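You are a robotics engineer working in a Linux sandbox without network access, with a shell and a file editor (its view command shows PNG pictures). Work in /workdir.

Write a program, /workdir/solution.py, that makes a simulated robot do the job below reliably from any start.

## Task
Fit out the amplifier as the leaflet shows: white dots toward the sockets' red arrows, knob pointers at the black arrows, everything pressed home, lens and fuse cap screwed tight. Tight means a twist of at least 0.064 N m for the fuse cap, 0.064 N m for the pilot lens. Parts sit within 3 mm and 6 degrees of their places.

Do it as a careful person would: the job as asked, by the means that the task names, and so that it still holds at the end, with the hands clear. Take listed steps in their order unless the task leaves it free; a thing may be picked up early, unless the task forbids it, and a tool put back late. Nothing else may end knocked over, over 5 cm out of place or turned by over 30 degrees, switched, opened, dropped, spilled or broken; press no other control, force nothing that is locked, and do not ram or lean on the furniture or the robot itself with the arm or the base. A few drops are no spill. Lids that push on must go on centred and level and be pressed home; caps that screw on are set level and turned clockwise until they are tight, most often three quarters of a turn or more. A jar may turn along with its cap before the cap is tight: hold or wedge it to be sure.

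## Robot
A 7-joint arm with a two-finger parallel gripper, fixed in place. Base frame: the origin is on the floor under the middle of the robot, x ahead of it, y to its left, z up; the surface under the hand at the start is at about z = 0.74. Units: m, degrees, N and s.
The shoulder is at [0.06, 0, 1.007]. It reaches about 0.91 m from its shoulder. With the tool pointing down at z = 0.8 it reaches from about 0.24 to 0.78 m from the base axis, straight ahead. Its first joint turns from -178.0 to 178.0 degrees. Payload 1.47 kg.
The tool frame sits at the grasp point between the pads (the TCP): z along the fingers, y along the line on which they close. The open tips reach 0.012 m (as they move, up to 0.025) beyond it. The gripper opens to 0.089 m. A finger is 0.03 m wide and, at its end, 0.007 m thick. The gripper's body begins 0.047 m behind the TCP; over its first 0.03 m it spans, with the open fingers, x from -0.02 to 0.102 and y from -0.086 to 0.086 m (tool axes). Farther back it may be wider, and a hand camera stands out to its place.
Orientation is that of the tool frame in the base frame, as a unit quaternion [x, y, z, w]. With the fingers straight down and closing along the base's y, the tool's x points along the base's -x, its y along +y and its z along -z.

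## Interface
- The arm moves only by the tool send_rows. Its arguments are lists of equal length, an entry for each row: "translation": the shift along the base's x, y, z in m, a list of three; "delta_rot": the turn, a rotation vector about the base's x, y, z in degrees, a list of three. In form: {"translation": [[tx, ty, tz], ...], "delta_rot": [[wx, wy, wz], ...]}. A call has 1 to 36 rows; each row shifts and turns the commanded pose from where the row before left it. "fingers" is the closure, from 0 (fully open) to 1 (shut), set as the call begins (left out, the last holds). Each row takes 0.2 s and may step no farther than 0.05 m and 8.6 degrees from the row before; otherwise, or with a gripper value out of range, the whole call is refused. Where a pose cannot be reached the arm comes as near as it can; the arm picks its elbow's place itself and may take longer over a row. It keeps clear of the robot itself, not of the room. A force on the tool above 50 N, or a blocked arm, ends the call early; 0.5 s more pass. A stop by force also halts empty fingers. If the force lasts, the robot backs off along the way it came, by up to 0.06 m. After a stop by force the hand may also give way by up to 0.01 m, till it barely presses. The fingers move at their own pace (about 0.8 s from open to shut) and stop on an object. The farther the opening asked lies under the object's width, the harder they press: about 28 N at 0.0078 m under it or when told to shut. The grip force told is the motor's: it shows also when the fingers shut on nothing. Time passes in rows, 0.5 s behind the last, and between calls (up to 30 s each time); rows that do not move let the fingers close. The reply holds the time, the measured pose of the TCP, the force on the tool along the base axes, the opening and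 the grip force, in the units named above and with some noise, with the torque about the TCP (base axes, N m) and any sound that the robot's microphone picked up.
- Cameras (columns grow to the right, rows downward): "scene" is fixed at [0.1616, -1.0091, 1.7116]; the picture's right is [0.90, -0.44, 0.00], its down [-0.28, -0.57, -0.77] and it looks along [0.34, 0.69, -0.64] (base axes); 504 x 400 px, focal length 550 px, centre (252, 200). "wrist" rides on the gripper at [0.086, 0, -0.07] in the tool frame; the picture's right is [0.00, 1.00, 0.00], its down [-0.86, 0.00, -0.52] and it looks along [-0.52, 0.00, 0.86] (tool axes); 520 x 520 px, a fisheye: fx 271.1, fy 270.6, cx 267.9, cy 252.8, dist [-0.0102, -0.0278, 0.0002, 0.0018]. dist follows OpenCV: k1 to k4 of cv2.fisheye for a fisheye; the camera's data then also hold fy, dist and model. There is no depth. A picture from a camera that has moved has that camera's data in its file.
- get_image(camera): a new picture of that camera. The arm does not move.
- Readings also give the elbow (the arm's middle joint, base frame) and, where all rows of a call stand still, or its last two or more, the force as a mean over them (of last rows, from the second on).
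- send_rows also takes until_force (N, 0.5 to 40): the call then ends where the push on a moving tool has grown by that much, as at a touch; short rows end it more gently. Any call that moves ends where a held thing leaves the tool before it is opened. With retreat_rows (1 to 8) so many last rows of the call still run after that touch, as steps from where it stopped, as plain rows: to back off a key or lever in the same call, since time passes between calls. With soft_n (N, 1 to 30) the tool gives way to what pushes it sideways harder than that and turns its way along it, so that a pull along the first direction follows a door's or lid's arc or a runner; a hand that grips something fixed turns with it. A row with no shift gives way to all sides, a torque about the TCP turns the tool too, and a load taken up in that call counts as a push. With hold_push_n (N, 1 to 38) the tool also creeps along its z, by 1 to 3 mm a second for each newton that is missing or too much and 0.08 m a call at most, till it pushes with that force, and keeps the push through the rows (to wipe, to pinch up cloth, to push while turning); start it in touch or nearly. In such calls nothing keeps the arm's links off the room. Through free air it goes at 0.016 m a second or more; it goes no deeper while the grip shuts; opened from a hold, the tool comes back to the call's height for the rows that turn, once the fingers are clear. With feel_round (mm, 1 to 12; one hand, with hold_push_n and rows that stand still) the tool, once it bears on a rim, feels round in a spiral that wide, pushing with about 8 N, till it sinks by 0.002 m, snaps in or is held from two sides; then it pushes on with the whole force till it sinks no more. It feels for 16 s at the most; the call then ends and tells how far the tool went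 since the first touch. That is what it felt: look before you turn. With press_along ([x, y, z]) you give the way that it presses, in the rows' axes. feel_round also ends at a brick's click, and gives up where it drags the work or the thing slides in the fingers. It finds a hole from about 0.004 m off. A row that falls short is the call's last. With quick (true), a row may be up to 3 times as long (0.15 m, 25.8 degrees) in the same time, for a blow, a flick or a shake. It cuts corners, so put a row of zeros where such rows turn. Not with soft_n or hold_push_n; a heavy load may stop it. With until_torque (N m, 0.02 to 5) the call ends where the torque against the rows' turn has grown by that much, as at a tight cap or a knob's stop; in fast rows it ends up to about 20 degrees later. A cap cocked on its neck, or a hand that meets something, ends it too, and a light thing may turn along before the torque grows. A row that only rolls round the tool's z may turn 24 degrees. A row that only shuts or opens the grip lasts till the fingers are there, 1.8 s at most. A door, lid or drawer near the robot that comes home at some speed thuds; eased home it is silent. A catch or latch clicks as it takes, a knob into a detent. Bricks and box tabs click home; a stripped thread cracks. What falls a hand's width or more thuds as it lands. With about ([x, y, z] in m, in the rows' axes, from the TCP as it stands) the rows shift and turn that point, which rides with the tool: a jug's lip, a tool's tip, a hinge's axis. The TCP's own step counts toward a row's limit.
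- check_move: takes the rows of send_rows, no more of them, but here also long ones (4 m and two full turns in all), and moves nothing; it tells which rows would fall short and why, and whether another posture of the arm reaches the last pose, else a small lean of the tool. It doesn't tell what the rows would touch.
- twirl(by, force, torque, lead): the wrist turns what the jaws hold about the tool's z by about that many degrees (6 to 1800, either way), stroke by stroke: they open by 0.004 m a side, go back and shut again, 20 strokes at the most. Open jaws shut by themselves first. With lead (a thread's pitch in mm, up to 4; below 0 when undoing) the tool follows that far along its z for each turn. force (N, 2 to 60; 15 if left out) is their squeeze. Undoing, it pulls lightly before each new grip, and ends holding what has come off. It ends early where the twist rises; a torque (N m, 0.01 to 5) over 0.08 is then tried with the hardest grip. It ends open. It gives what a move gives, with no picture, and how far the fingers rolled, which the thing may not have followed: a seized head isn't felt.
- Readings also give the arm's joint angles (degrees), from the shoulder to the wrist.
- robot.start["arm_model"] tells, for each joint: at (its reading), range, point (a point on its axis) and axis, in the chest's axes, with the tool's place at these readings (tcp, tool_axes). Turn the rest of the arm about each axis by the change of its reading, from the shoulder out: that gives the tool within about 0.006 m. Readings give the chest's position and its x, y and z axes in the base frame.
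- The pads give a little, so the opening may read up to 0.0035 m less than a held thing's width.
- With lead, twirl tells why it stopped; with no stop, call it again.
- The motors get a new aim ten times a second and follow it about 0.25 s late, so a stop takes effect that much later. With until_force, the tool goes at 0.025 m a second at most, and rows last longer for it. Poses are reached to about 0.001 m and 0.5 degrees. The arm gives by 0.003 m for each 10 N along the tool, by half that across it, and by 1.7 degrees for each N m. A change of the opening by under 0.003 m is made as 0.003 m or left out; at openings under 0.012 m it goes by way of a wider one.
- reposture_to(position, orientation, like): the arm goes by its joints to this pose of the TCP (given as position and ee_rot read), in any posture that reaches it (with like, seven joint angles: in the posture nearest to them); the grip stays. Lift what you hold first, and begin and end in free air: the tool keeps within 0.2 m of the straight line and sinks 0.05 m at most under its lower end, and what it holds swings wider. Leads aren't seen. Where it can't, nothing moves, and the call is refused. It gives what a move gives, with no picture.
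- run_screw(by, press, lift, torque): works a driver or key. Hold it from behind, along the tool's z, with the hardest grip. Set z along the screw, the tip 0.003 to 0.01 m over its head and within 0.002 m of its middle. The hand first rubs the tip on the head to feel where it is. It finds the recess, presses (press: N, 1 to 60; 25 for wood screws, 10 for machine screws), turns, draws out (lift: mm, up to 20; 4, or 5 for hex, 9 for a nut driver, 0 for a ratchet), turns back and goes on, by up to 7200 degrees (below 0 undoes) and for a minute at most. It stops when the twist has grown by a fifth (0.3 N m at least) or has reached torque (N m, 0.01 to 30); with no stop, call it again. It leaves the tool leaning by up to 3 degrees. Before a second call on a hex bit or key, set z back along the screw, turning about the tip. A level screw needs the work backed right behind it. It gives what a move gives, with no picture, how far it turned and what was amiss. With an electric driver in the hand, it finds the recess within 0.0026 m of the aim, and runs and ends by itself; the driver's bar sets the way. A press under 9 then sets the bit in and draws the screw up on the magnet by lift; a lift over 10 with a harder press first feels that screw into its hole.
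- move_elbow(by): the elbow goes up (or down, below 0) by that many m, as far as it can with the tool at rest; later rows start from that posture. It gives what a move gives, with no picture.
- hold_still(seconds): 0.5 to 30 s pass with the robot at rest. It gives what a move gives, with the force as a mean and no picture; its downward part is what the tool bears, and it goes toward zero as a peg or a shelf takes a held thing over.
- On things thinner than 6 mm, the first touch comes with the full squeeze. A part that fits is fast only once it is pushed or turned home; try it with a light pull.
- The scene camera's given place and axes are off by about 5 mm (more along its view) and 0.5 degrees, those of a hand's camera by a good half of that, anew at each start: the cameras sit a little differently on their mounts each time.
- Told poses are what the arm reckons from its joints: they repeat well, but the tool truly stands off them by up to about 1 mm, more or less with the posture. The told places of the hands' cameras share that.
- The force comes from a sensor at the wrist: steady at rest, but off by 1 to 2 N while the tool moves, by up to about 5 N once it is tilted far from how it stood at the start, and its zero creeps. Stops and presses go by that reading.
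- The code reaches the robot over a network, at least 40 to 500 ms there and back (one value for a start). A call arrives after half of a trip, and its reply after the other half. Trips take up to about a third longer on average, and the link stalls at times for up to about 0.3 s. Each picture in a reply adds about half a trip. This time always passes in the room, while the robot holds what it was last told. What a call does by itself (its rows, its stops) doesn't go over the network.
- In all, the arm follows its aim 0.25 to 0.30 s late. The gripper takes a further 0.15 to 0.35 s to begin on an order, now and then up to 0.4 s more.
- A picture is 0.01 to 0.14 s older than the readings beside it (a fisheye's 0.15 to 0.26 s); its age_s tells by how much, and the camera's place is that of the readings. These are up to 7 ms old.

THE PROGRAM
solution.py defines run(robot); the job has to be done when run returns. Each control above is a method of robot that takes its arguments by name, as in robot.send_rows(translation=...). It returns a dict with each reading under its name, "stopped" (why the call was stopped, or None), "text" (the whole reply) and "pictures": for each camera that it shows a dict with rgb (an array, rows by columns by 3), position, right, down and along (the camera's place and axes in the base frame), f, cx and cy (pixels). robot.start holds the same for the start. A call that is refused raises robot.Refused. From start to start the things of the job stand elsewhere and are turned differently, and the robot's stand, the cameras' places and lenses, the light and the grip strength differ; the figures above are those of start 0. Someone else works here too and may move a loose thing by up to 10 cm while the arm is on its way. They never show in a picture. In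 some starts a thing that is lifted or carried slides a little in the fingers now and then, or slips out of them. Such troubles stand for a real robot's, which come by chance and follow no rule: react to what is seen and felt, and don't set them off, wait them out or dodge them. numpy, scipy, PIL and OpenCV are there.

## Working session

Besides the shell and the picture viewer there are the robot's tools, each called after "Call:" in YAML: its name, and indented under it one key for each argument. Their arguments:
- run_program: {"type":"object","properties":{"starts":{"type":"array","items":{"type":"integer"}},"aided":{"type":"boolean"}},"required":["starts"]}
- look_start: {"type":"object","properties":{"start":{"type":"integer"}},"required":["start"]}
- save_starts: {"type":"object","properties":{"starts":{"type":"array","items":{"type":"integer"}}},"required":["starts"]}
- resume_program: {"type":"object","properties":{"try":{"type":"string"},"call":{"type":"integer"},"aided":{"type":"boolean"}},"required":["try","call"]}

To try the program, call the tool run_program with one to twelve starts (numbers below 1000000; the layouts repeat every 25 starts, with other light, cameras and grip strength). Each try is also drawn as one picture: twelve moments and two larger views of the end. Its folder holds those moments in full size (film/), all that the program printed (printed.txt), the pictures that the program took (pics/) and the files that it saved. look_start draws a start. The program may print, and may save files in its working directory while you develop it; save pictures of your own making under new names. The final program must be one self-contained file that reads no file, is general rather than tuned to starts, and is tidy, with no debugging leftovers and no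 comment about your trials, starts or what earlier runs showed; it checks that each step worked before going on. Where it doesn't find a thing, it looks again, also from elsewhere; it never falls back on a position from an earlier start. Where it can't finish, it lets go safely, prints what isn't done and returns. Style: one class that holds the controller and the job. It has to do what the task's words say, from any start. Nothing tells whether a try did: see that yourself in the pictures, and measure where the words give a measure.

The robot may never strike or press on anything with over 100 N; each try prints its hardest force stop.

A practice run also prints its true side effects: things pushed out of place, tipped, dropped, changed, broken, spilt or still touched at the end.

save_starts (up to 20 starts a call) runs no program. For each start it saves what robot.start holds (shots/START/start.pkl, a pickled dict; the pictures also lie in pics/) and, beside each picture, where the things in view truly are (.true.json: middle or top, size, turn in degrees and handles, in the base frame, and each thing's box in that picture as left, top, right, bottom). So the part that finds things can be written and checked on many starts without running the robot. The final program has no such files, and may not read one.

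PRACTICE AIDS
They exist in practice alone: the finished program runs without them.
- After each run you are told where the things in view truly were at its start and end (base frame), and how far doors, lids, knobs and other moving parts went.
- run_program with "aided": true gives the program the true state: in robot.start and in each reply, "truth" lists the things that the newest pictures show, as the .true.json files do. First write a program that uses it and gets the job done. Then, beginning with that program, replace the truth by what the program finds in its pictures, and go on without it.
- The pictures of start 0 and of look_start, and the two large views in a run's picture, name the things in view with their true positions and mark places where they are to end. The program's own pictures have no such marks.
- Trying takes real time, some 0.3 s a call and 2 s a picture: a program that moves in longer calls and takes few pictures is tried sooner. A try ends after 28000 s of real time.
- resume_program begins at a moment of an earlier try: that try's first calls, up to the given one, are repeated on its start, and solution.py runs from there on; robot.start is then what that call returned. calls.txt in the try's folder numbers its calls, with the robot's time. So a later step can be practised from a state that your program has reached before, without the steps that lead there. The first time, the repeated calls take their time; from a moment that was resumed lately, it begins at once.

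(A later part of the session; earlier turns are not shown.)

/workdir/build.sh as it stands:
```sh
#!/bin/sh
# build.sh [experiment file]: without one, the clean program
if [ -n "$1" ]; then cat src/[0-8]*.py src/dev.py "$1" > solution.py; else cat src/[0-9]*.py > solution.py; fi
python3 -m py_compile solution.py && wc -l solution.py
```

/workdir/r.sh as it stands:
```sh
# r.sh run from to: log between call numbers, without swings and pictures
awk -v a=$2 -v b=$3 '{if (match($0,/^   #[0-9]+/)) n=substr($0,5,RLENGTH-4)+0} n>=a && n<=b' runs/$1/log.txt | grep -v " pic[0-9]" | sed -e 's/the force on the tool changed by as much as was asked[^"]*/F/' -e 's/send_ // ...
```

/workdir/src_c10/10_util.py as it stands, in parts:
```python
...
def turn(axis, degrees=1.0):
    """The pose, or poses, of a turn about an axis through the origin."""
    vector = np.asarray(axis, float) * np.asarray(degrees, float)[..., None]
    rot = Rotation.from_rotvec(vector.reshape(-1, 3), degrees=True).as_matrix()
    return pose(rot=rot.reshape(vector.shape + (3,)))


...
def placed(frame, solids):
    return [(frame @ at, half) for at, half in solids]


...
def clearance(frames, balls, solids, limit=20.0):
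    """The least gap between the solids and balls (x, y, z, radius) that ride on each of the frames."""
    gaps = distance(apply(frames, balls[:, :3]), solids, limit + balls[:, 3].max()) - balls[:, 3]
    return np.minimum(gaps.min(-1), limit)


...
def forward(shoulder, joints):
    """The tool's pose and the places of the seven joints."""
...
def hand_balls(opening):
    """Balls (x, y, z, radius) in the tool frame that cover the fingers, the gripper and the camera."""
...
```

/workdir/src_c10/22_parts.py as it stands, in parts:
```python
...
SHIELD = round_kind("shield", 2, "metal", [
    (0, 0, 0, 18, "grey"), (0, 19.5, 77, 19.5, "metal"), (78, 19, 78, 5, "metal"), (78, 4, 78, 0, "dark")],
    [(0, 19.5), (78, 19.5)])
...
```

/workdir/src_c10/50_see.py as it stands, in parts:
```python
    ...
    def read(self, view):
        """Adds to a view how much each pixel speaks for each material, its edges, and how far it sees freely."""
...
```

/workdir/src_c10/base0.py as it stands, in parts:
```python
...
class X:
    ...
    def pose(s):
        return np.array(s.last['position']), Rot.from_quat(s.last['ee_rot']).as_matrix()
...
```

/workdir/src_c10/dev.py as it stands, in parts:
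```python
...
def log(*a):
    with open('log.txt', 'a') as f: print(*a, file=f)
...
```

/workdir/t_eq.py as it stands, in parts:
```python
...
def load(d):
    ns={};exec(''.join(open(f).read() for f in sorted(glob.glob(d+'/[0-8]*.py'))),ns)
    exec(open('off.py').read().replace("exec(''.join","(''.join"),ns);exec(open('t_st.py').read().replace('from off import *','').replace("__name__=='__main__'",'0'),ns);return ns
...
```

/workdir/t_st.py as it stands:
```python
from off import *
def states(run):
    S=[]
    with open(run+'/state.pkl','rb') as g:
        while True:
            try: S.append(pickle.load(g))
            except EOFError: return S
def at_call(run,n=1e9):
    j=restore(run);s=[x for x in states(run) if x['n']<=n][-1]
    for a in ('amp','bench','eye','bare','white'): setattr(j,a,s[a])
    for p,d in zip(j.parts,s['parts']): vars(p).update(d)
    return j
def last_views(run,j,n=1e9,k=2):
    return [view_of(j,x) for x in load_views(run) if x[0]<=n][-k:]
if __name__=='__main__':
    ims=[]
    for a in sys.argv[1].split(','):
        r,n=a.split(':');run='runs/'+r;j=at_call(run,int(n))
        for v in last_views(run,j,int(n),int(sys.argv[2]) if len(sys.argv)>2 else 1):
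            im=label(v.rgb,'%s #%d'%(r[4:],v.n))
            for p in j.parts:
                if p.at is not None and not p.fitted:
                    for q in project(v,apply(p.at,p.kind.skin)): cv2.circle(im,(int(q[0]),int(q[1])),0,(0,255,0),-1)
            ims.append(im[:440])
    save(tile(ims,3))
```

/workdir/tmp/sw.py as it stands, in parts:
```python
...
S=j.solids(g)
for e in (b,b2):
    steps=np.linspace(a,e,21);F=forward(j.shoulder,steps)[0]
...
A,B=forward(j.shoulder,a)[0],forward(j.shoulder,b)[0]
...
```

```bash
cd /workdir && cat > tmp/sw4.py <<'E'
exec(open('tmp/sw.py').read().split('for e in (b,b2)')[0])
a=np.array([28.6,41.5,-1.1,74.3,25.4,112.3,25.1]);s=np.linspace(0,1,161)[:,None]
sh=[p for p in j.parts if p.kind is SHIELD][::-1]
def rep(F): return '%4.0f/%4.0f'%tuple(clearance(F,np.vstack([load,hand_balls(44)]),placed(p.at,p.kind.solids),90).min() for p in sh)
def cart(A,B,s,r=None):
    r=s if r is None else r
    rv=Rotation.from_matrix(B[:3,:3]@A[:3,:3].T).as_rotvec(degrees=True)
    return pose(A[:3,3]+np.outer(s,B[:3,3]-A[:3,3]),turn(rv,r)[:,:3,:3]@A[:3,:3])
for e in (np.array([-4.1,-.1,-10.9,107.3,30.1,72.7,-115.9]),np.array([-5.8,8.4,-.7,100.4,29.1,80.9,-87.8])):
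    d=e-a;A,B=forward(j.shoulder,a)[0],forward(j.shoulder,e)[0]
    print('linear',rep(forward(j.shoulder,a+d*s)[0]),'unsync',rep(forward(j.shoulder,a+np.sign(d)*np.minimum(np.abs(d),s*np.abs(d).max()))[0]),'cart',rep(cart(A,B,s[:,0])))
    for k in (1.1,1.2,1.3,1.5,2):
        print(k,'J7 slow',rep(forward(j.shoulder,a+d*np.minimum(s*np.r_[k,k,k,k,k,k,1],1))[0]),'J7 fast',rep(forward(j.shoulder,a+d*np.minimum(s*np.r_[1,1,1,1,1,1,k],1))[0]),'J2 slow',rep(forward(j.shoulder,a+d*np.minimum(s*np.r_[k,1,k,k,k,k,k],1))[0]),'cart rot slow',rep(cart(A,B,np.minimum(s[:,0]*k,1),s[:,0])),'rot fast',rep(cart(A,B,s[:,0],np.minimum(s[:,0]*k,1))))
E
PYTHONPATH=.:$PYTHONPATH python tmp/sw4.py
```

```text
linear   17/  36 unsync  -20/ -19 cart   16/  23
1.1 J7 slow   12/  32 J7 fast   22/  39 J2 slow    4/  15 cart rot slow   13/  28 rot fast   20/  21
1.2 J7 slow    9/  29 J7 fast   27/  42 J2 slow   -6/  -4 cart rot slow   11/  29 rot fast   24/  22
1.3 J7 slow    7/  26 J7 fast   31/  45 J2 slow  -12/ -11 cart rot slow   11/  30 rot fast   30/  26
1.5 J7 slow    4/  22 J7 fast   40/  42 J2 slow  -17/ -16 cart rot slow   13/  26 rot fast   29/  38
2 J7 slow   -5/  14 J7 fast   38/  13 J2 slow  -19/ -20 cart rot slow   21/  17 rot fast   32/  41
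linear   21/  40 unsync  -10/  -2 cart   17/  26
1.1 J7 slow   16/  37 J7 fast   26/  44 J2 slow    8/  20 cart rot slow   11/  21 rot fast   21/  34
1.2 J7 slow   13/  34 J7 fast   31/  44 J2 slow   -3/   2 cart rot slow    7/  18 rot fast   22/  42
1.3 J7 slow   10/  31 J7 fast   34/  44 J2 slow   -9/ -11 cart rot slow    5/  18 rot fast   24/  42
1.5 J7 slow    7/  26 J7 fast   34/  44 J2 slow  -18/ -12 cart rot slow    2/  20 rot fast   28/  42
2 J7 slow   -4/  18 J7 fast   34/  44 J2 slow  -21/ -21 cart rot slow    3/  20 rot fast   28/  42
```

```bash
cd /workdir && for x in 028_start37:1022 027_start26:750 025_start20:143 025_start22:79 027_start29:649; do r=${x%:*}; n=${x#*:}; echo == $x; sh r.sh $r $((n-8)) $n "NOTHING" 110 | grep -E "swing|plan_|#$((n-1)) "; grep -E "^($((n-1))|$n) " runs/$r/calls.txt | tr '\n' ' '; echo; done
```

```text
== 028_start37:1022
< plan_fit knob hop(4.7/0.3 final) lean 15>15 end K[-64. 120. 814.] pitch 15 
< plan_hop knob hop(2.7/0.0 final) lean 15>15 end K[-195. 374. 748.] pitch 15 cpu6
 #1016 t1955 swing K[ -2. 202. 829.] q[ 23 28 2 103 -15 59 -48] dq2 
 #1021 t1964 K[ -4.2 189.3 820.4] F[ 0. -0.4 0.4] w22.5/25 u15 
 #1022 t1966 swing K[-67. 269. 811.] q[ 31 28 1 104 -7 62 -19] dq55 ['stopped: the held thing left the tool; t
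1021 1963.8 s send_rows 1022 1965.7 s reposture_to 
== 027_start26:750
< plan_hop shiel hop(2.4/0.0 final) lean 44>45 end K[-195. 15. 779.] pitch 45 
 #743 t1459 swing K[-207. -54. 871.] q[ -59 7 -2 130 41 67 -150] dq2 
 #744 t1460 swing K[-221. -29. 806.] q[ -59 17 -2 130 42 67 -150] dq2 
 #749 t1470 K[-203.4 2.2 810.9] F[ 0. 0.9 -0.7] w38.9/23 u15 
 #750 t1473 swing K[-188. 3. 832.] q[-49 -6 13 150 15 31 -54] dq74 ['stopped: the held thing left the tool; th
749 1469.8 s send_rows 750 1472.8 s reposture_to 
== 025_start20:143
 #136 t258 swing K[129. 194. 889.] q[13 36 0 80 -8 61 16] dq0 
 #137 t259 swing K[116. 191. 834.] q[13 41 0 81 -8 60 16] dq0 
 #142 t267 K[116.2 185.2 823.7] F[-0.3 0. -0.4] w32.8/27 u15 
 #143 t269 swing K[-29. 379. 848.] q[ 33 24 1 106 -3 48 16] dq17 ['stopped: the held thing left the tool; the 
142 267.4 s send_rows 143 268.9 s reposture_to 
== 025_start22:79
< plan_hop recti hop(3.4/0.0 final) lean 41>45 end K[ 60. 225. 798.] pitch 45 
 #72 t127 swing K[-303. -325. 849.] q[ -80 20 -1 116 45 63 -138] dq1 
 #73 t129 swing K[-306. -310. 809.] q[ -80 25 -1 116 45 63 -138] dq1 
 #78 t137 K[-276.8 -294.9 811.4] F[ 0.1 0.3 -0.7] w36.3/1 u15 
 #79 t138 swing K[-277. -295. 811.] q[ -77 23 0 119 47 61 -136] dq16 ['stopped: the held thing left the tool; 
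78 137.1 s send_rows 79 138.0 s reposture_to 
== 027_start29:649
 #641 t1127 swing K[-37. 372. 865.] q[ 27 9 1 130 -53 42 -88] dq1 
 #642 t1128 swing K[-49. 366. 822.] q[ 27 14 1 130 -53 42 -88] dq1 
 #648 t1138 swing K[ -1. 359. 1034.] q[ 24 -9 1 128 -54 41 -90] dq1 
 #649 t1140 swing K[ 17. 206. 1024.] q[ 17 -4 -8 120 -38 51 -101] dq38 ['heard: thud', 'stopped: the held thin
648 1138.1 s reposture_to 649 1139.5 s reposture_to 
```

```bash
cd /workdir && cat > exp/swing.py <<'E'
def run(robot):
    sh = np.array([60, 0, 1007.]); up = -np.eye(7)[1]
    a = np.array(robot.start['joint angles'], float); b = np.array([-15, 0, 0, 107, 30, 73, -116.])
    b = a + 0.8 * (b - a)
    def go(q):
        T = forward(sh, q)[0]; t = go.t
        o = robot.reposture_to(position=(T[:3, 3] / 1000).tolist(), orientation=Rotation.from_matrix(T[:3, :3]).as_quat().tolist(), like=q.tolist())
        go.t = o['clock']
        return '%.1fs' % (go.t - t) + ''.join(l for l in o['text'].split('\n') if l.startswith(('heard', 'stop')))
    go.t = robot.start['clock']
    def yaws():
        o = robot.get_image(camera='scene'); go.t = o.get('clock', go.t)
        return [t.get('yaw') for t in o.get('truth') or [] if 'shield' in t['name']]
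    here = a
    for name, p, q, lifts in (('rev', b, a, (4, 2, 0)), ('fwd', a, b, (6, 4, 3, 2, 1, 0))):
        for lift in lifts:
            if here is not p:
                go(here + 22 * up); go(p + 22 * up)
            go(p + lift * up)
            print(name, lift, go(q + lift * up), yaws()); here = q
E
sh build.sh exp/swing.py
```

```text
2175 solution.py
```

Call:
resume_program:
  try: "028_start43"
  call: 773
  aided: true

```text
start 43: the program ran to its end; ended at 1532 s after 43 calls; force stops 0; side effects: amp guard is still touched; picture: runs/032_start43/film.png
truly, at the start (base frame, m): plug-in capacitor middle [0.738, 0.223, 0.765], turned -168.0 degrees; rectifier valve middle [0.716, 0.077, 0.766], turned 103.0 degrees; preamp valve middle [0.78, 0.393, 0.758], turned 105.0 degrees; preamp valve middle [0.583, 0.371, 0.763], turned -161.0 degrees; power valve middle [0.739, -0.009, 0.763], turned -152.0 degrees; power valve middle [0.536, -0.204, 0.763], turned 18.0 degrees; valve shield middle [0.468, 0.352, 0.768], turned 170.0 degrees; valve shield middle [0.695, 0.455, 0.759], turned 75.0 degrees; valve guard middle [0.618, -0.169, 0.777], turned -47.0 degrees; fuse cap middle [0.477, -0.193, 0.76], turned 127.0 degrees; pilot lens middle [0.47, -0.257, 0.757], turned 156.0 degrees; pointer knob middle [0.55, 0.29, 0.756], turned -65.0 degrees; pointer knob middle [0.469, 0.277, 0.756], turned -47.0 degrees; pointer knob middle [0.491, 0.442, 0.749], turned -36.0 degrees
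truly, at the end (base frame, m): plug-in capacitor middle [0.627, 0.112, 0.845], turned -90.0 degrees; rectifier valve middle [0.627, 0.048, 0.855], turned -87.0 degrees; power valve middle [0.557, 0.034, 0.85], turned -90.0 degrees; power valve middle [0.557, -0.02, 0.85], turned -85.0 degrees; valve shield middle [0.557, 0.205, 0.844], turned 91.0 degrees; valve shield middle [0.557, 0.142, 0.843], turned -54.0 degrees; valve guard middle [0.556, 0.083, 0.995], turned 76.0 degrees; fuse cap middle [0.477, -0.193, 0.76], turned 127.0 degrees; pilot lens middle [0.47, -0.257, 0.757], turned 156.0 degrees; pointer knob middle [0.55, 0.29, 0.756], turned -65.0 degrees; pointer knob middle [0.469, 0.277, 0.756], turned -47.0 degrees; pointer knob middle [0.491, 0.442, 0.749], turned -36.0 degrees; amplifier chassis middle [0.565, 0.08, 0.809], turned -90.0 degrees; brown kit board middle [0.605, 0.08, 0.757], turned -90.0 degrees; band t-shirt middle [0.876, 0.2, 0.775], its own corners (two of the hem, then the upper outer ends) [[0.795, 0.204, 0.742], [0.871, 0.223, 0.741], [0.892, 0.101, 0.741], [0.815, 0.273, 0.743]], the middle of its top edge [0.968, 0.147, 0.742], 17% lying open; amplifier leaflet middle [0.88, -0.17, 0.873], turned -90.0 degrees
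rev 4 3.1s [98.0]
rev 2 3.3s [98.0]
rev 0 3.3s []
fwd 6 3.2s [98.0, -54.0]
fwd 4 3.1s [98.0, -54.0]
fwd 3 3.2s [98.0, -54.0]
fwd 2 3.1s [98.0, -54.0]
fwd 1 3.2sheard: pop [85.0, -54.0]
fwd 0 3.1sheard: pop [91.0, -54.0]
```

```bash
cd /workdir && cat > tmp/sw5.py <<'E'
import re,glob,numpy as np
rows=[]
for d in sorted(glob.glob('runs/02[78]_*')):
    T={int(l.split()[0]):float(l.split()[1]) for l in open(d+'/calls.txt') if l[0].isdigit()}
    prev=None
    for l in open(d+'/log.txt'):
        g=re.match(r'\s+#(\d+) t\d+ swing K\[(.*?)\] q\[(.*?)\] dq(\d+)',l)
        if g:
            n=int(g[1]);q=np.array(g[3].split(),float)
            if prev and prev[0]==n-1 and 'stopped' not in l: rows.append((int(d.split('start')[1]),T[n]-T[n-1],*(q-prev[1]),*q))
            prev=(n,q)
R=np.array(rows);D=R[:,2:9];M=np.abs(D).max(1)
base={r:np.percentile((R[:,1]-M/50)[R[:,0]==r],25) for r in set(R[:,0])}
ex=R[:,1]-M/50-[base[r] for r in R[:,0]]
print(np.histogram(ex,np.arange(-.3,1.6,.1))[0])
only=(np.abs(D[:,[3,4,5,6]]).max(1)<3)
for lo,hi in ((-40,-20),(-20,-13),(-13,-7),(-7,-3),(3,7),(7,13),(13,20),(20,40)):
    m=only&(D[:,1]>=lo)&(D[:,1]<hi)
    if m.any(): print(lo,hi,m.sum(),'%.2f %.2f'%(np.median(ex[m]),(ex[m]>.45).mean()))
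for k in range(7):
    m=(np.abs(D).argmax(1)==k)&(M>30)
    if m.any(): print('J',k+1,m.sum(),'%.2f %.2f'%(np.median(ex[m]),(ex[m]>.45).mean()))
for lo in range(-30,70,10):
    m=(R[:,10]>=lo)&(R[:,10]<lo+10)
    if m.any(): print('end J2',lo,m.sum(),'%.2f'%(ex[m]>.45).mean())
E
python tmp/sw5.py
```

```text
[   2   69  915 1187  423  128   16    9    9   38  290  377   61   17
    7    4    3    1]
-40 -20 10 0.77 0.70
-13 -7 13 0.08 0.15
3 7 1382 0.06 0.21
7 13 348 0.03 0.18
13 20 103 0.07 0.24
20 40 60 0.02 0.22
J 1 81 0.26 0.48
J 2 25 0.08 0.32
J 4 194 0.04 0.16
J 5 196 0.04 0.23
J 6 62 0.07 0.29
J 7 739 0.02 0.25
end J2 -30 5 0.20
end J2 -20 50 0.12
end J2 -10 272 0.17
end J2 0 649 0.22
end J2 10 716 0.18
end J2 20 577 0.18
end J2 30 505 0.26
end J2 40 411 0.33
end J2 50 283 0.34
end J2 60 91 0.36
```

```bash
cd /workdir && cat > tmp/sw6.py <<'E'
exec(open('tmp/sw4.py').read().split('for e in (np')[0])
full=np.array([-15,0,0,107,30,73,-116.]);e=a+.8*(full-a);up=-np.eye(7)[1]
def paths(p,q,h,dt):
    T=np.abs(q-p).max()/50;t=np.linspace(0,T+abs(dt),200)[:,None]
    s1,s2=np.clip(t/T,0,1),np.clip((t-abs(dt))/T,0,1)
    if dt<0: s1,s2=s2,s1
    if h=='rot':
        A,B=forward(j.shoulder,p+(q-p)*s1)[0],forward(j.shoulder,p+(q-p)*s2)[0];A[:,:3,:3]=B[:,:3,:3];return A
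    if h=='z':
        A,B=forward(j.shoulder,p+(q-p)*s1)[0],forward(j.shoulder,p+(q-p)*s2)[0];A[:,2,3]=B[:,2,3];return A
    return forward(j.shoulder,p+(q-p)*np.where(np.isin(np.arange(1,8),h),s2,s1))[0]
print('want: full hit/hit | f0 hit/- | f1 hit/- | f2 -/- | rev0 -/-')
for h,dts in (('rot',(.3,.5,-.3,-.5)),('z',(.3,.5)),((2,),(.2,.3,.4)),((1,),(-.3,-.5)),((7,),(.5,.8)),((2,7),(.2,.3))):
  for dt in dts:
    print('%8s'%(h,),dt,' | '.join(rep(paths(p,q,h,dt)) for p,q in ((a,np.array([-4.1,-.1,-10.9,107.3,30.1,72.7,-115.9])),(a,e),(a+up,e+up),(a+2*up,e+2*up),(e,a))))
E
PYTHONPATH=.:$PYTHONPATH python tmp/sw6.py
```

```text
want: full hit/hit | f0 hit/- | f1 hit/- | f2 -/- | rev0 -/-
     rot 0.3   11/  33 |   14/  38 |   20/  45 |   25/  52 |   22/  43
     rot 0.5   -1/  31 |    0/  36 |    6/  43 |   12/  49 |   22/  43
     rot -0.3   17/  39 |   22/  43 |   28/  50 |   35/  58 |   14/  38
     rot -0.5   17/  40 |   22/  43 |   29/  50 |   36/  58 |    0/  36
       z 0.3    5/  21 |    8/  26 |   15/  34 |   21/  41 |   34/  52
       z 0.5   -2/  12 |    0/  17 |    7/  24 |   13/  32 |   42/  52
    (2,) 0.2   -2/  13 |    2/  19 |    8/  27 |   15/  34 |   41/  53
    (2,) 0.3   -9/   2 |   -6/   9 |   -1/  16 |    5/  23 |   51/  53
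    (2,) 0.4  -13/  -7 |  -11/  -1 |   -8/   5 |   -4/  12 |   61/  53
    (1,) -0.3    2/  22 |    1/  23 |    7/  30 |   12/  38 |   37/  53
    (1,) -0.5   -5/  13 |  -14/  12 |  -13/  19 |   -9/  25 |   48/  53
    (7,) 0.5   -4/  25 |   -2/  30 |    3/  37 |    9/  45 |   34/  45
    (7,) 0.8  -12/  18 |  -10/  23 |   -5/  30 |    0/  37 |   34/  45
  (2, 7) 0.2   -7/   9 |   -5/  15 |    1/  23 |    7/  30 |   46/  53
  (2, 7) 0.3  -15/  -3 |  -13/   2 |   -8/  10 |   -4/  17 |   58/  53
```

```bash
cd /workdir
cat t_yaw.py; python t_yaw.py '028_*' 2>&1 | tail -30
```

```text
import re,sys,glob
for r in sorted(glob.glob('runs/%s_start*'%sys.argv[1])):
    L=open(r+'/log.txt').read().split('\n');o=[];dot=None;kind=None
    for i,l in enumerate(L):
        m=re.match(r'> (?:push_on|put_in) (\w+)',l)
        if m: kind=m[1]
        m=re.match(r'< find_dot .*head (-?[\d.]+) .*TRUE d\[(.*?)\] tilt (\d+) yaw (-?[\d.]+)',l)
        if m: dot=(float(m[1])-float(m[4])+180)%360-180;d=[float(x) for x in m[2].split()];tilt=m[3]
        m=re.match(r'MOVED (.*?) \[(.*?)\] tilt 0 yaw (-?[\d.]+)',l)
        if m and dot is not None and kind[:4] in m[1] and float(m[2].split()[2])>830:
            o.append('%s dot%+.1f d(%.1f,%.1f) t%s end%s'%(kind[:3],(dot+45)%90-45,d[0],d[1],tilt,m[3][:-2]));dot=None
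    print(r[9:],' | '.join(o))
```

```bash
cd /workdir && cat > t_fin.py <<'E'
# final true yaw of valves / knobs from the last pictures that show them
import sys,glob,pickle,numpy as np,re
for r in sorted(glob.glob('runs/%s_start*'%sys.argv[1])):
    seen={};ch=None
    with open(r+'/views.pkl','rb') as f:
        while True:
            try: n,o,_=pickle.load(f)
            except EOFError: break
            for t in o.get('truth') or []:
                if 'chassis' in t['name']: ch=t
                if t['centre'][2]>0.81 and t.get('tilt')==0 and any(k in t['name'] for k in ('capacitor','rectifier','preamp','power','knob')) and ch:
                    seen.setdefault((t['name'][:4],round(t['centre'][0]*25),round(t['centre'][1]*25)),[]).append(((t['yaw']-ch['yaw']+180)%360-180,t['centre'][2]))
    print(r[9:],' '.join('%s%+d>%+d'%(k[0][:3],v[0][0],v[-1][0]) for k,v in seen.items()))
E
python t_fin.py '02[78]'
```

```text
start25 rec+0>+0 plu+3>-2 pre+2>+0 pre+2>+2 pow+0>+0 pow+0>+0 poi+3>+3 poi+2>+2 poi-1>-1
start26 rec+1>+1 plu-1>-1 pre+0>+0 pre-5>-1 pow+1>+1 pow-2>-2 poi+1>+1 poi+1>+1 poi-5>+0
start27 rec-2>-2 plu+1>+1 pre+0>+0 pre+0>+0 pow+0>+0 pow-1>-1 poi-1>-1 poi-3>-3 poi+0>+0
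start28 rec+1>+1 plu-2>-2 pre-1>-1 pre+0>+0 pow+1>+1 pow-2>-2 poi-1>-1 poi-2>-2 poi-1>-1
start29 rec+1>+1 plu+1>-2 pre+0>+0 pre+1>+1 pow-1>-1 pow+0>+0 poi-1>-1 poi-2>-2 poi-4>+0 poi+0>+0 poi+0>+0
start30 rec+0>+0 plu+1>+1 pre+1>+1 pre+0>+0 pow-1>-1 pow+1>+1 poi-1>-1 poi-1>-1 poi+0>+0
start31 rec+1>+1 plu+1>+1 pre+2>+2 pre+1>+1 pow-1>-1 pow+0>+0 poi+0>+0 poi+0>+0 poi-5>+1
start32 rec-1>-1 plu-2>-2 pre-1>-1 pre+1>+1 pow-1>-1 pow+0>+0 poi-3>+1 poi-1>-1 poi-3>-3
start33 rec+0>+0 plu+1>+0 pre-2>-2 pre-2>-2 pow+1>+1 pow-1>-1 poi-3>-3 poi-1>-1 poi-1>-1
start34 rec+0>+0 plu+0>+0 pre+3>+3 pre-1>-1 pow+1>+0 pow+0>+0 poi-3>-3 poi-1>-1 poi-1>-1 poi-1>-1 poi+0>+0
start35 rec+0>+0 plu-1>-1 pre-1>-1 pre+1>+1 pow+0>-1 pow+1>+0 poi-2>-2 poi-2>-2 poi+0>+0 poi+0>+0 poi-3>-3
start49 rec-1>-2 plu+0>+0 pre+1>+1 pre+2>+2 pow-1>-1 pow+0>+0 poi+4>+0 poi+4>+0 poi+3>+0
start36 rec+0>+0 plu+0>+0 pre-1>-1 pre-1>-1 pow+0>+0 pow+0>+0 poi-1>-1 poi+0>+0 poi+1>+1
start37 rec+0>+0 plu+2>+2 pre+6>+1 pre-1>-1 pow+1>+0 pow+0>+0 poi+0>+0 poi-1>-1 poi-2>-2 poi+0>+0
start38 rec+0>+0 plu+0>+0 pre-2>-2 pre+0>+0 pow+0>+0 pow+1>+1 poi+0>+0 poi+0>+0 poi+0>+0
start39 rec-2>-2 plu+0>+0 pre+1>+1 pre+1>+1 pow+0>+0 pow+0>+0 poi+0>+0 poi+0>+0 poi-1>-1
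start40 rec+1>+1 plu-2>-2 pre+0>+0 pre-1>-1 pow+0>+0 pow+1>+1 poi+1>+1 poi+0>+0 poi-3>-3
start41 rec+0>+0 plu+0>+1 pre+1>+1 pre+0>+0 pow+0>+0 pow+0>+0 poi-2>-2 poi+1>+1 poi+0>+0
start42 rec-1>-1 plu+1>+1 pre+1>+1 pre-1>-1 pow+1>+1 pow-3>+0 poi+0>+0 poi+2>+3 poi-2>-2
start43 rec-3>+3 plu+0>+0 pre+0>+5 pre+1>+1 pow+0>+0 pow+2>+2
start44 rec+0>+0 plu+1>+1 pre+0>+0 pre+0>+0 pow+0>+0 pow+0>+0 poi+0>+0 poi+0>+0 poi-1>-1
start46 rec+1>+1 plu+3>-1 pre-2>+1
start47 rec+1>+1 plu+2>-1 pre-1>-1 pre-1>-1 pow+0>+0 pow+1>+1
start48 rec+0>+0 plu+2>-2 pre-1>-1 pre+0>+0 pow-2>-2 pow+0>+0 poi+1>+1 poi+2>+2 poi-1>-1
```

```bash
cd /workdir && grep -E "^POINTER" runs/028_start43/log.txt | cut -c1-100; sh r.sh 028_start43 572 593 "swing K" 150; python - <<'E'
import pickle
with open('runs/028_start43/views.pkl','rb') as f:
    while True:
        try: n,o,_=pickle.load(f)
        except EOFError: break
        x=[(t['name'][:3],t['yaw'],t['centre'][2]) for t in o.get('truth') or [] if ('power' in t['name'] and t['centre'][1]<0 or 'rectif' in t['name']) and t['centre'][2]>.83]
        if x and x!=globals().get('old') and (n<200 or 560<n<680): print(n,x);old=x
E
```

```text
POINTER -5.646033124195469 TRUE d[-0.2  1.4 51.3] tilt 0 yaw -93.0 ft [0.807, 0.906]
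POINTER 2.797005089236677 TRUE d[-0.2  1.4 51.3] tilt 0 yaw -87.0 ft [0.807, 0.906]
POINTER -0.24267593899665485 TRUE d[-0.4  1.4 41.3] tilt 0 yaw -90.0 ft [0.807, 0.886]
POINTER -0.15099001343691043 TRUE d[-0.2  1.2 36.3] tilt 0 yaw -90.0 ft [0.807, 0.876]
POINTER 1.2608293841874456 TRUE d[-0.2  1.4 36.3] tilt 0 yaw -89.0 ft [0.807, 0.876]
POINTER -0.7484911791112836 TRUE d[-0.5  0.6 46.3] tilt 0 yaw -90.0 ft [0.807, 0.896]
POINTER 1.4303600417274538 TRUE d[-0.5  1.6 46.3] tilt 0 yaw -88.0 ft [0.807, 0.896]
 #572 t1058 K[ -9.5 -100.4 920.3] F[-0.3 -0.1 -0.9] w37.2/0 
> align power valve [ -9.2 -99.8 870.6] call 572
MOVED power valve [ -8.5 -98.4 851.8] tilt 0 yaw -88.0 call 577
< dot_in -178.6 from -180 
POINTER 1.4303600417274538 TRUE d[-0.5 1.6 46.3] tilt 0 yaw -88.0 ft [0.807, 0.896]
 #580 t1069 K[ -8.1 -99.1 944.7] F[ 0. -0.1 -0.5] w0.0/20 g 
 #581 t1070 K[ -8.7 -99.5 928.2] F[ 0.2 -0.3 -0.4] w0.0/20 u5 
 #582 t1075 K[ -8.3 -99.3 920.2] F[-0.4 -0.5 -0.3] w0.0/21 u3 S17
 #584 t1078 K[ -8.2 -99.1 920. ] F[-0.6 -0.7 6.7] w0.0/22 
 #585 t1079 K[ -8. -99.3 919.9] F[-1. 0. 13.8] w0.0/20 
 #586 t1081 K[ -8.6 -99.3 919.8] F[-0.7 -0.3 20.8] w0.0/22 
 #587 t1083 K[ -8.5 -99.5 919. ] F[-0.4 -0.5 26.3] w0.0/22 ['heard: snap']
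 #588 t1085 K[ -8.5 -99.4 919.3] F[-0.8 0.2 0.5] w0.0/20 
 #589 t1086 K[ -8.6 -99.8 944.8] F[ 0. 0. -0.3] w0.0/20 
< press -0.20 {'snap'} 
< check_chassis [565.5 78.5 0.2] -0.03 
> put_in shield [ -8. 125. 805.] 72 8 call 593
129 [('rec', -93.0, 0.857)]
142 [('rec', -87.0, 0.857)]
158 [('rec', -87.0, 0.855)]
577 [('rec', -87.0, 0.855), ('pow', -88.0, 0.852)]
593 [('rec', -87.0, 0.855), ('pow', -88.0, 0.85)]
```

```bash
cd /workdir && grep -E "^[<>!MTP]" runs/028_start46/log.txt | cut -c1-170 | sed -n '/put_in preamp valve \[ -8.   62/,$p' | head -60; grep "< survey" runs/028_start46/log.txt | cut -c1-600
```

```text
> put_in preamp valve [ -8.   62.  805.5] 13 7 call 394
< locate . K[287.9 303.4 755.1] tilt 93 head -85.0 q0.78 TRUE d[-1.7  0.2 -0.4] tilt 92 yaw -174.0 ft [0.732, 0.778] 
< plan_hop pream hop(inf/0.0 final) lean 92>0 end K[135. 225. 784.] pitch 0  
< plan_escape pream hop(inf/0.0 rest) lean 122>63 end K[-195.  -45.  755.] pitch 30  cpu4
> make_room preamp valve call 402
> nudge preamp valve call 402
< plan_nudge None None
! make_room no way to take the preamp valve
! put_in no way to take the preamp valve
> recover call 402
< check_chassis  [ 616.  -170.6    0.3] -0.03 
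> put_in preamp valve [ -8.   62.  805.5] 13 7 call 408
< locate . K[286.5 303.  754.5] tilt 93 head -83.0 q0.78 TRUE d[-0.6  0.7  0.1] tilt 92 yaw -174.0 ft [0.732, 0.778] 
< plan_hop pream hop(inf/0.0 final) lean 92>0 end K[134. 225. 784.] pitch 0  
< plan_escape pream hop(inf/0.0 rest) lean 122>63 end K[-195.  -45.  755.] pitch 30  cpu4
> make_room preamp valve call 415
> nudge preamp valve call 415
< plan_nudge [271.4 305.7 784.7] [-27.4  -5.7   0. ]
MOVED preamp valve [279.8 301.7 754.7] tilt 93 yaw -172.0 call 425
< locate . K[280.7 301.6 754.9] tilt 93 head -84.2 q0.78 TRUE d[-0.9  0.2 -0.3] tilt 93 yaw -172.0 ft [0.735, 0.775] 
< plan_hop pream hop(inf/0.0 final) lean 92>0 end K[134. 225. 784.] pitch 0  
< plan_escape pream hop(inf/0.0 rest) lean 122>63 end K[-195.  -45.  755.] pitch 30  cpu3
> make_room preamp valve call 428
> nudge preamp valve call 428
< plan_nudge [263.8 337.3 766.9] [  2.7 -25.9   0. ]
MOVED preamp valve [284.9 269.7 754.7] tilt 93 yaw -170.0 call 439
< locate . K[285.6 270.1 754.7] tilt 91 head -83.1 q0.77 TRUE d[-0.7 -0.4 -0. ] tilt 93 yaw -170.0 ft [0.735, 0.775] 
< plan_hop pream hop(inf/0.0 final) lean 91>0 end K[134. 225. 784.] pitch 0  
< plan_escape pream hop(inf/0.0 rest) lean 121>63 end K[-195.  -45.  755.] pitch 30  cpu3
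> make_room preamp valve call 442
> nudge preamp valve call 442
< plan_nudge None None
! make_room no way to take the preamp valve
! put_in no way to take the preamp valve
> recover call 442
< check_chassis  [ 615.4 -170.5    0.3] -0.02 
> put_in preamp valve [ -8.   62.  805.5] 13 7 call 448
< locate . K[286.6 268.8 755. ] tilt 94 head -82.9 q0.78 TRUE d[-1.   0.8 -0.3] tilt 93 yaw -170.0 ft [0.735, 0.775] 
< plan_hop pream hop(inf/0.0 final) lean 93>0 end K[135. 225. 784.] pitch 0  
< plan_escape pream hop(inf/0.0 rest) lean 123>63 end K[-195.  -45.  755.] pitch 30  cpu4
> make_room preamp valve call 455
> nudge preamp valve call 455
< plan_nudge None None
! make_room no way to take the preamp valve
! put_in no way to take the preamp valve
> recover call 455
< check_chassis  [ 615.8 -170.4    0.3] -0.02 
> put_in preamp valve [ -8.   62.  805.5] 13 7 call 461
< locate . K[286.  268.7 755.1] tilt 94 head -83.0 q0.79 TRUE d[-1.   0.8 -0.5] tilt 93 yaw -170.0 ft [0.735, 0.775] 
< plan_hop pream hop(inf/0.0 final) lean 93>0 end K[135. 225. 784.] pitch 0  
< plan_escape pream hop(inf/0.0 rest) lean 123>63 end K[-195.  -45.  755.] pitch 30  cpu3
> make_room preamp valve call 468
> nudge preamp valve call 468
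< plan_nudge None None
! make_room no way to take the preamp valve
! put_in no way to take the preamp valve
> recover call 468
< check_chassis  [ 615.5 -170.2    0.3] -0.00 
> put_in preamp valve [ -8.   62.  805.5] 13 7 call 474
< locate . K[286.5 268.7 754.5] tilt 93 head -83.5 q0.77 TRUE d[-1.   0.5  0.1] tilt 93 yaw -170.0 ft [0.735, 0.775] 
< survey . gua[  75 -305]0.62 cap[102 197]0.72 pre[ 36 197]0.82 pre[287 302]0.86 rec[142  -9]0.73 shi[121 319]0.77 shi[-77 334]0.65 kno[-73 266]0.89 kno[-49 194]0.79 kno[-21 242]0.76 pow[ 127 -168]0.77 pow[-225 -186]0.65 fus[-105 -272]0.67 len[ -94 -333]0.70 fus[ -75 -210]0.00 cpu26
```

```bash
cd /workdir && grep -E "^[<>!MTP]" runs/028_start47/log.txt | cut -c1-170 | grep -v check_chassis | sed -n '/put_in shield/,$p' | head -90
```

```text
> put_in shield [ -8. 125. 805.] 72 8 call 647
< locate . K[178.3 346.8 767.5] tilt 91 head -93.8 q0.66 TRUE d[ 0.2  0.7 -0.5] tilt 90 yaw 173.0 ft [0.745, 0.789] 
< end_is_closed False  
< plan_hop shiel hop(3.3/0.0 final) lean 22>75 end K[-195. -225.  779.] pitch 75  
> take shiel hop(3.3/0.0 rest) call 657
< confirm True  
< lower  above -1.0 
MOVED valve shield [-193.7 -227.3  779. ] tilt 180 yaw -95.0 call 676
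< locate . K[-194.2 -228.   779. ] tilt 0 head -105.0 q0.67 TRUE d[ 0.5  0.6 -0. ] tilt 180 yaw -95.0 ft [0.74, 0.818] 
< end_is_closed False  
< plan_hop shiel hop(7.3/0.0 rest) lean 60>30 end K[-195. -225.  759.] pitch 119  
> take shiel hop(7.3/0.0 rest) call 682
< confirm True  
< lower  above 0.6 
MOVED valve shield [-192.7 -225.3  760. ] tilt 90 yaw -30.0 call 700
< locate . K[-193.8 -225.2  759.5] tilt 90 head 59.8 q0.64 TRUE d[ 1.1 -0.1  0.4] tilt 90 yaw -30.0 ft [0.736, 0.783] 
< end_is_closed False  
< plan_hop shiel hop(2.0/0.0 final) lean 44>45 end K[-195. -225.  779.] pitch 45  
> take shiel hop(2.0/0.0 rest) call 706
< confirm True  
< lower  above 0.1 
MOVED valve shield [-194.7 -224.3  779. ] tilt 0 yaw -43.0 call 724
< locate . K[-196.2 -225.3  779. ] tilt 0 head -30.0 q0.87 TRUE d[ 1.4  1.  -0. ] tilt 0 yaw -43.0 ft [0.74, 0.818] 
< end_is_closed True  
< plan_fit shiel hop(0.3/0.2 final) lean 0>0 end K[ -8. 125. 844.] pitch 0  
> take shiel hop(0.3/0.2 final) call 730
< confirm True  
< lower  above 0.3 
< seat  above 0.3 
< press -0.80 {'snap'} 
MOVED valve shield [ -7.4 126.6 843. ] tilt 0 yaw -44.0 call 757
> put_in shield [ -8.  62. 805.] 72 8 call 757
< locate . K[ 63.  493.4 759.5] tilt 90 head -1.1 q0.67 TRUE d[-2.2 11.2 -0.6] tilt 90 yaw 89.0 ft [0.732, 0.787] 
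< end_is_closed False  
< plan_hop shiel hop(inf/0.0 final) lean 89>0 end K[-195. -225.  779.] pitch 0  
< plan_escape shiel hop(2.8/0.0 rest) lean 22>0 end K[-165.  435.  759.] pitch 89  cpu4
> take shiel hop(2.8/0.0 rest) call 770
< confirm True  
! take the fingers met something on their way to the shield
! put_in the fingers met something on their way to the shield
> recover call 779
> put_in shield [ -8.  62. 805.] 72 8 call 784
< locate . K[ 62.4 494.7 759.5] tilt 90 head 170.0 q0.58 TRUE d[ 0.3 10.7  0.5] tilt 90 yaw 93.0 ft [0.734, 0.785] 
< end_is_closed False  
< plan_hop shiel hop(inf/0.0 final) lean 90>0 end K[-195. -225.  779.] pitch 0  
< plan_escape shiel hop(5.9/0.0 rest) lean 30>0 end K[-164.  435.  759.] pitch 89  cpu5
> take shiel hop(5.9/0.0 rest) call 796
< confirm True  
! take the shield slipped out of the fingers
! put_in the shield slipped out of the fingers
> recover call 804
> put_in shield [ -8.  62. 805.] 72 8 call 809
< locate . K[ 62.5 492.9 759.5] tilt 90 head 20.5 q0.63 TRUE d[-0.4 11.1 -0.6] tilt 90 yaw 95.0 ft [0.735, 0.784] 
< end_is_closed False  
< plan_hop shiel hop(inf/0.0 final) lean 89>0 end K[-194. -225.  779.] pitch 0  
< plan_escape shiel hop(6.5/0.0 rest) lean 22>0 end K[-165.  435.  760.] pitch 89  cpu5
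> take shiel hop(6.5/0.0 rest) call 821
< confirm True  
! take the fingers met something on their way to the shield
! put_in the fingers met something on their way to the shield
> recover call 830
> put_in shield [ -8.  62. 805.] 72 8 call 835
< locate . K[ 62.4 493.3 759.5] tilt 90 head 127.9 q0.61 TRUE d[-0.5 11.3  0.5] tilt 90 yaw 98.0 ft [0.738, 0.781] 
< end_is_closed False  
< plan_hop shiel hop(inf/0.0 final) lean 90>0 end K[-195. -225.  779.] pitch 0  
< plan_escape shiel hop(8.7/0.0 rest) lean 30>0 end K[-165.  435.  760.] pitch 89  cpu5
> take shiel hop(8.7/0.0 rest) call 847
< confirm True  
! take the shield slipped out of the fingers
! put_in the shield slipped out of the fingers
> recover call 856
> put_in shield [ -8.  62. 805.] 72 8 call 861
< locate . K[ 62.5 495.3 759.5] tilt 90 head 101.0 q0.67 TRUE d[ 0.5 10.3 -0.5] tilt 90 yaw 99.0 ft [0.739, 0.78] 
< end_is_closed False  
< plan_hop shiel hop(inf/0.0 final) lean 90>0 end K[-194. -225.  779.] pitch 0  
< plan_escape shiel hop(10.2/0.0 rest) lean 30>0 end K[-165.  435.  759.] pitch 89  cpu6
> take shiel hop(10.2/0.0 rest) call 874
< confirm True  
! take the shield slipped out of the fingers
! put_in the shield slipped out of the fingers
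> recover call 884
> put_in shield [ -8.  62. 805.] 72 8 call 889
< locate . K[ 64.4 495.  759.5] tilt 90 head 146.9 q0.61 TRUE d[-1.2 10.6  0.4] tilt 90 yaw 98.0 ft [0.738, 0.781] 
< end_is_closed False  
< plan_hop shiel hop(inf/0.0 final) lean 90>0 end K[-195. -225.  779.] pitch 0  
< plan_escape shiel hop(11.7/0.0 rest) lean 30>0 end K[-165.  435.  759.] pitch 89  cpu6
> take shiel hop(11.7/0.0 rest) call 901
< confirm True  
! take the shield didn't come free
! put_in the shield didn't come free
```

```bash
cd /workdir && python t_st.py 028_start47:770,028_start47:779,028_start46:402 2 && grep -E "shield|survey" runs/028_start47/log.txt | grep -E "MOVED|survey" | cut -c1-400 | head -5; sh r.sh 028_start47 464 474 NOTHING 150
```

```text
> survey . call 24
< survey . gua[  75 -305]0.69 cap[172 279]0.86 pre[127 161]0.82 pre[-140  213]0.78 rec[ 163 -111]0.73 shi[ 64 481]0.67 shi[178 345]0.58 kno[-80 321]0.99 kno[-44 190]0.82 kno[-124  176]0.72 pow[-118 -231]0.76 pow[168  94]0.65 fus[ -65 -247]0.72 len[ -72 -349]0.71 fus[ -75 -210]0.00 cpu27
MOVED valve shield [-193.7 -227.3  779. ] tilt 180 yaw -95.0 call 676
MOVED valve shield [-192.7 -225.3  760. ] tilt 90 yaw -30.0 call 700
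MOVED valve shield [-194.7 -224.3  779. ] tilt 0 yaw -43.0 call 724
< confirm True 
 #466 t781 K[-175.2 451. 769.6] F[-1.6 -0.1 1.2] w37.7/0 u7 
 #467 t783 K[-175.2 451.2 769.6] F[-2. -0.2 4.2] w28.7/27 g 
 #468 t785 K[-174.9 451.8 809.2] F[-1.7 -0.1 0.8] w28.7/27 u15 
 #469 t788 swing K[-206. 504. 844.] q[ 73 43 -1 89 -41 96 145] dq1 
 #470 t788 swing K[-207. 504. 844.] q[ 73 43 0 89 -41 96 145] dq24 ['stopped: the held thing left the tool; the commanded pose is now the measured one
! travel a move was stopped: the held thing left the tool; the commanded pose is now the measured one
! lower a move was stopped: the held thing left the tool; the commanded pose is now the measured one
! seat a move was stopped: the held thing left the tool; the commanded pose is now the measured one
! put_in a move was stopped: the held thing left the tool; the commanded pose is now the measured one
> recover call 470
 #472 t791 K[-206.8 504. 874.6] F[-1.7 0.1 1.1] w20.9/0 u15 
 #473 t793 swing K[-202. 522. 1005.] q[ 73 23 -1 89 -41 98 143] dq0 
 #474 t795 swing K[ 5. 32. 1017.] q[ -4 11 -2 95 -9 78 147] dq2 
```

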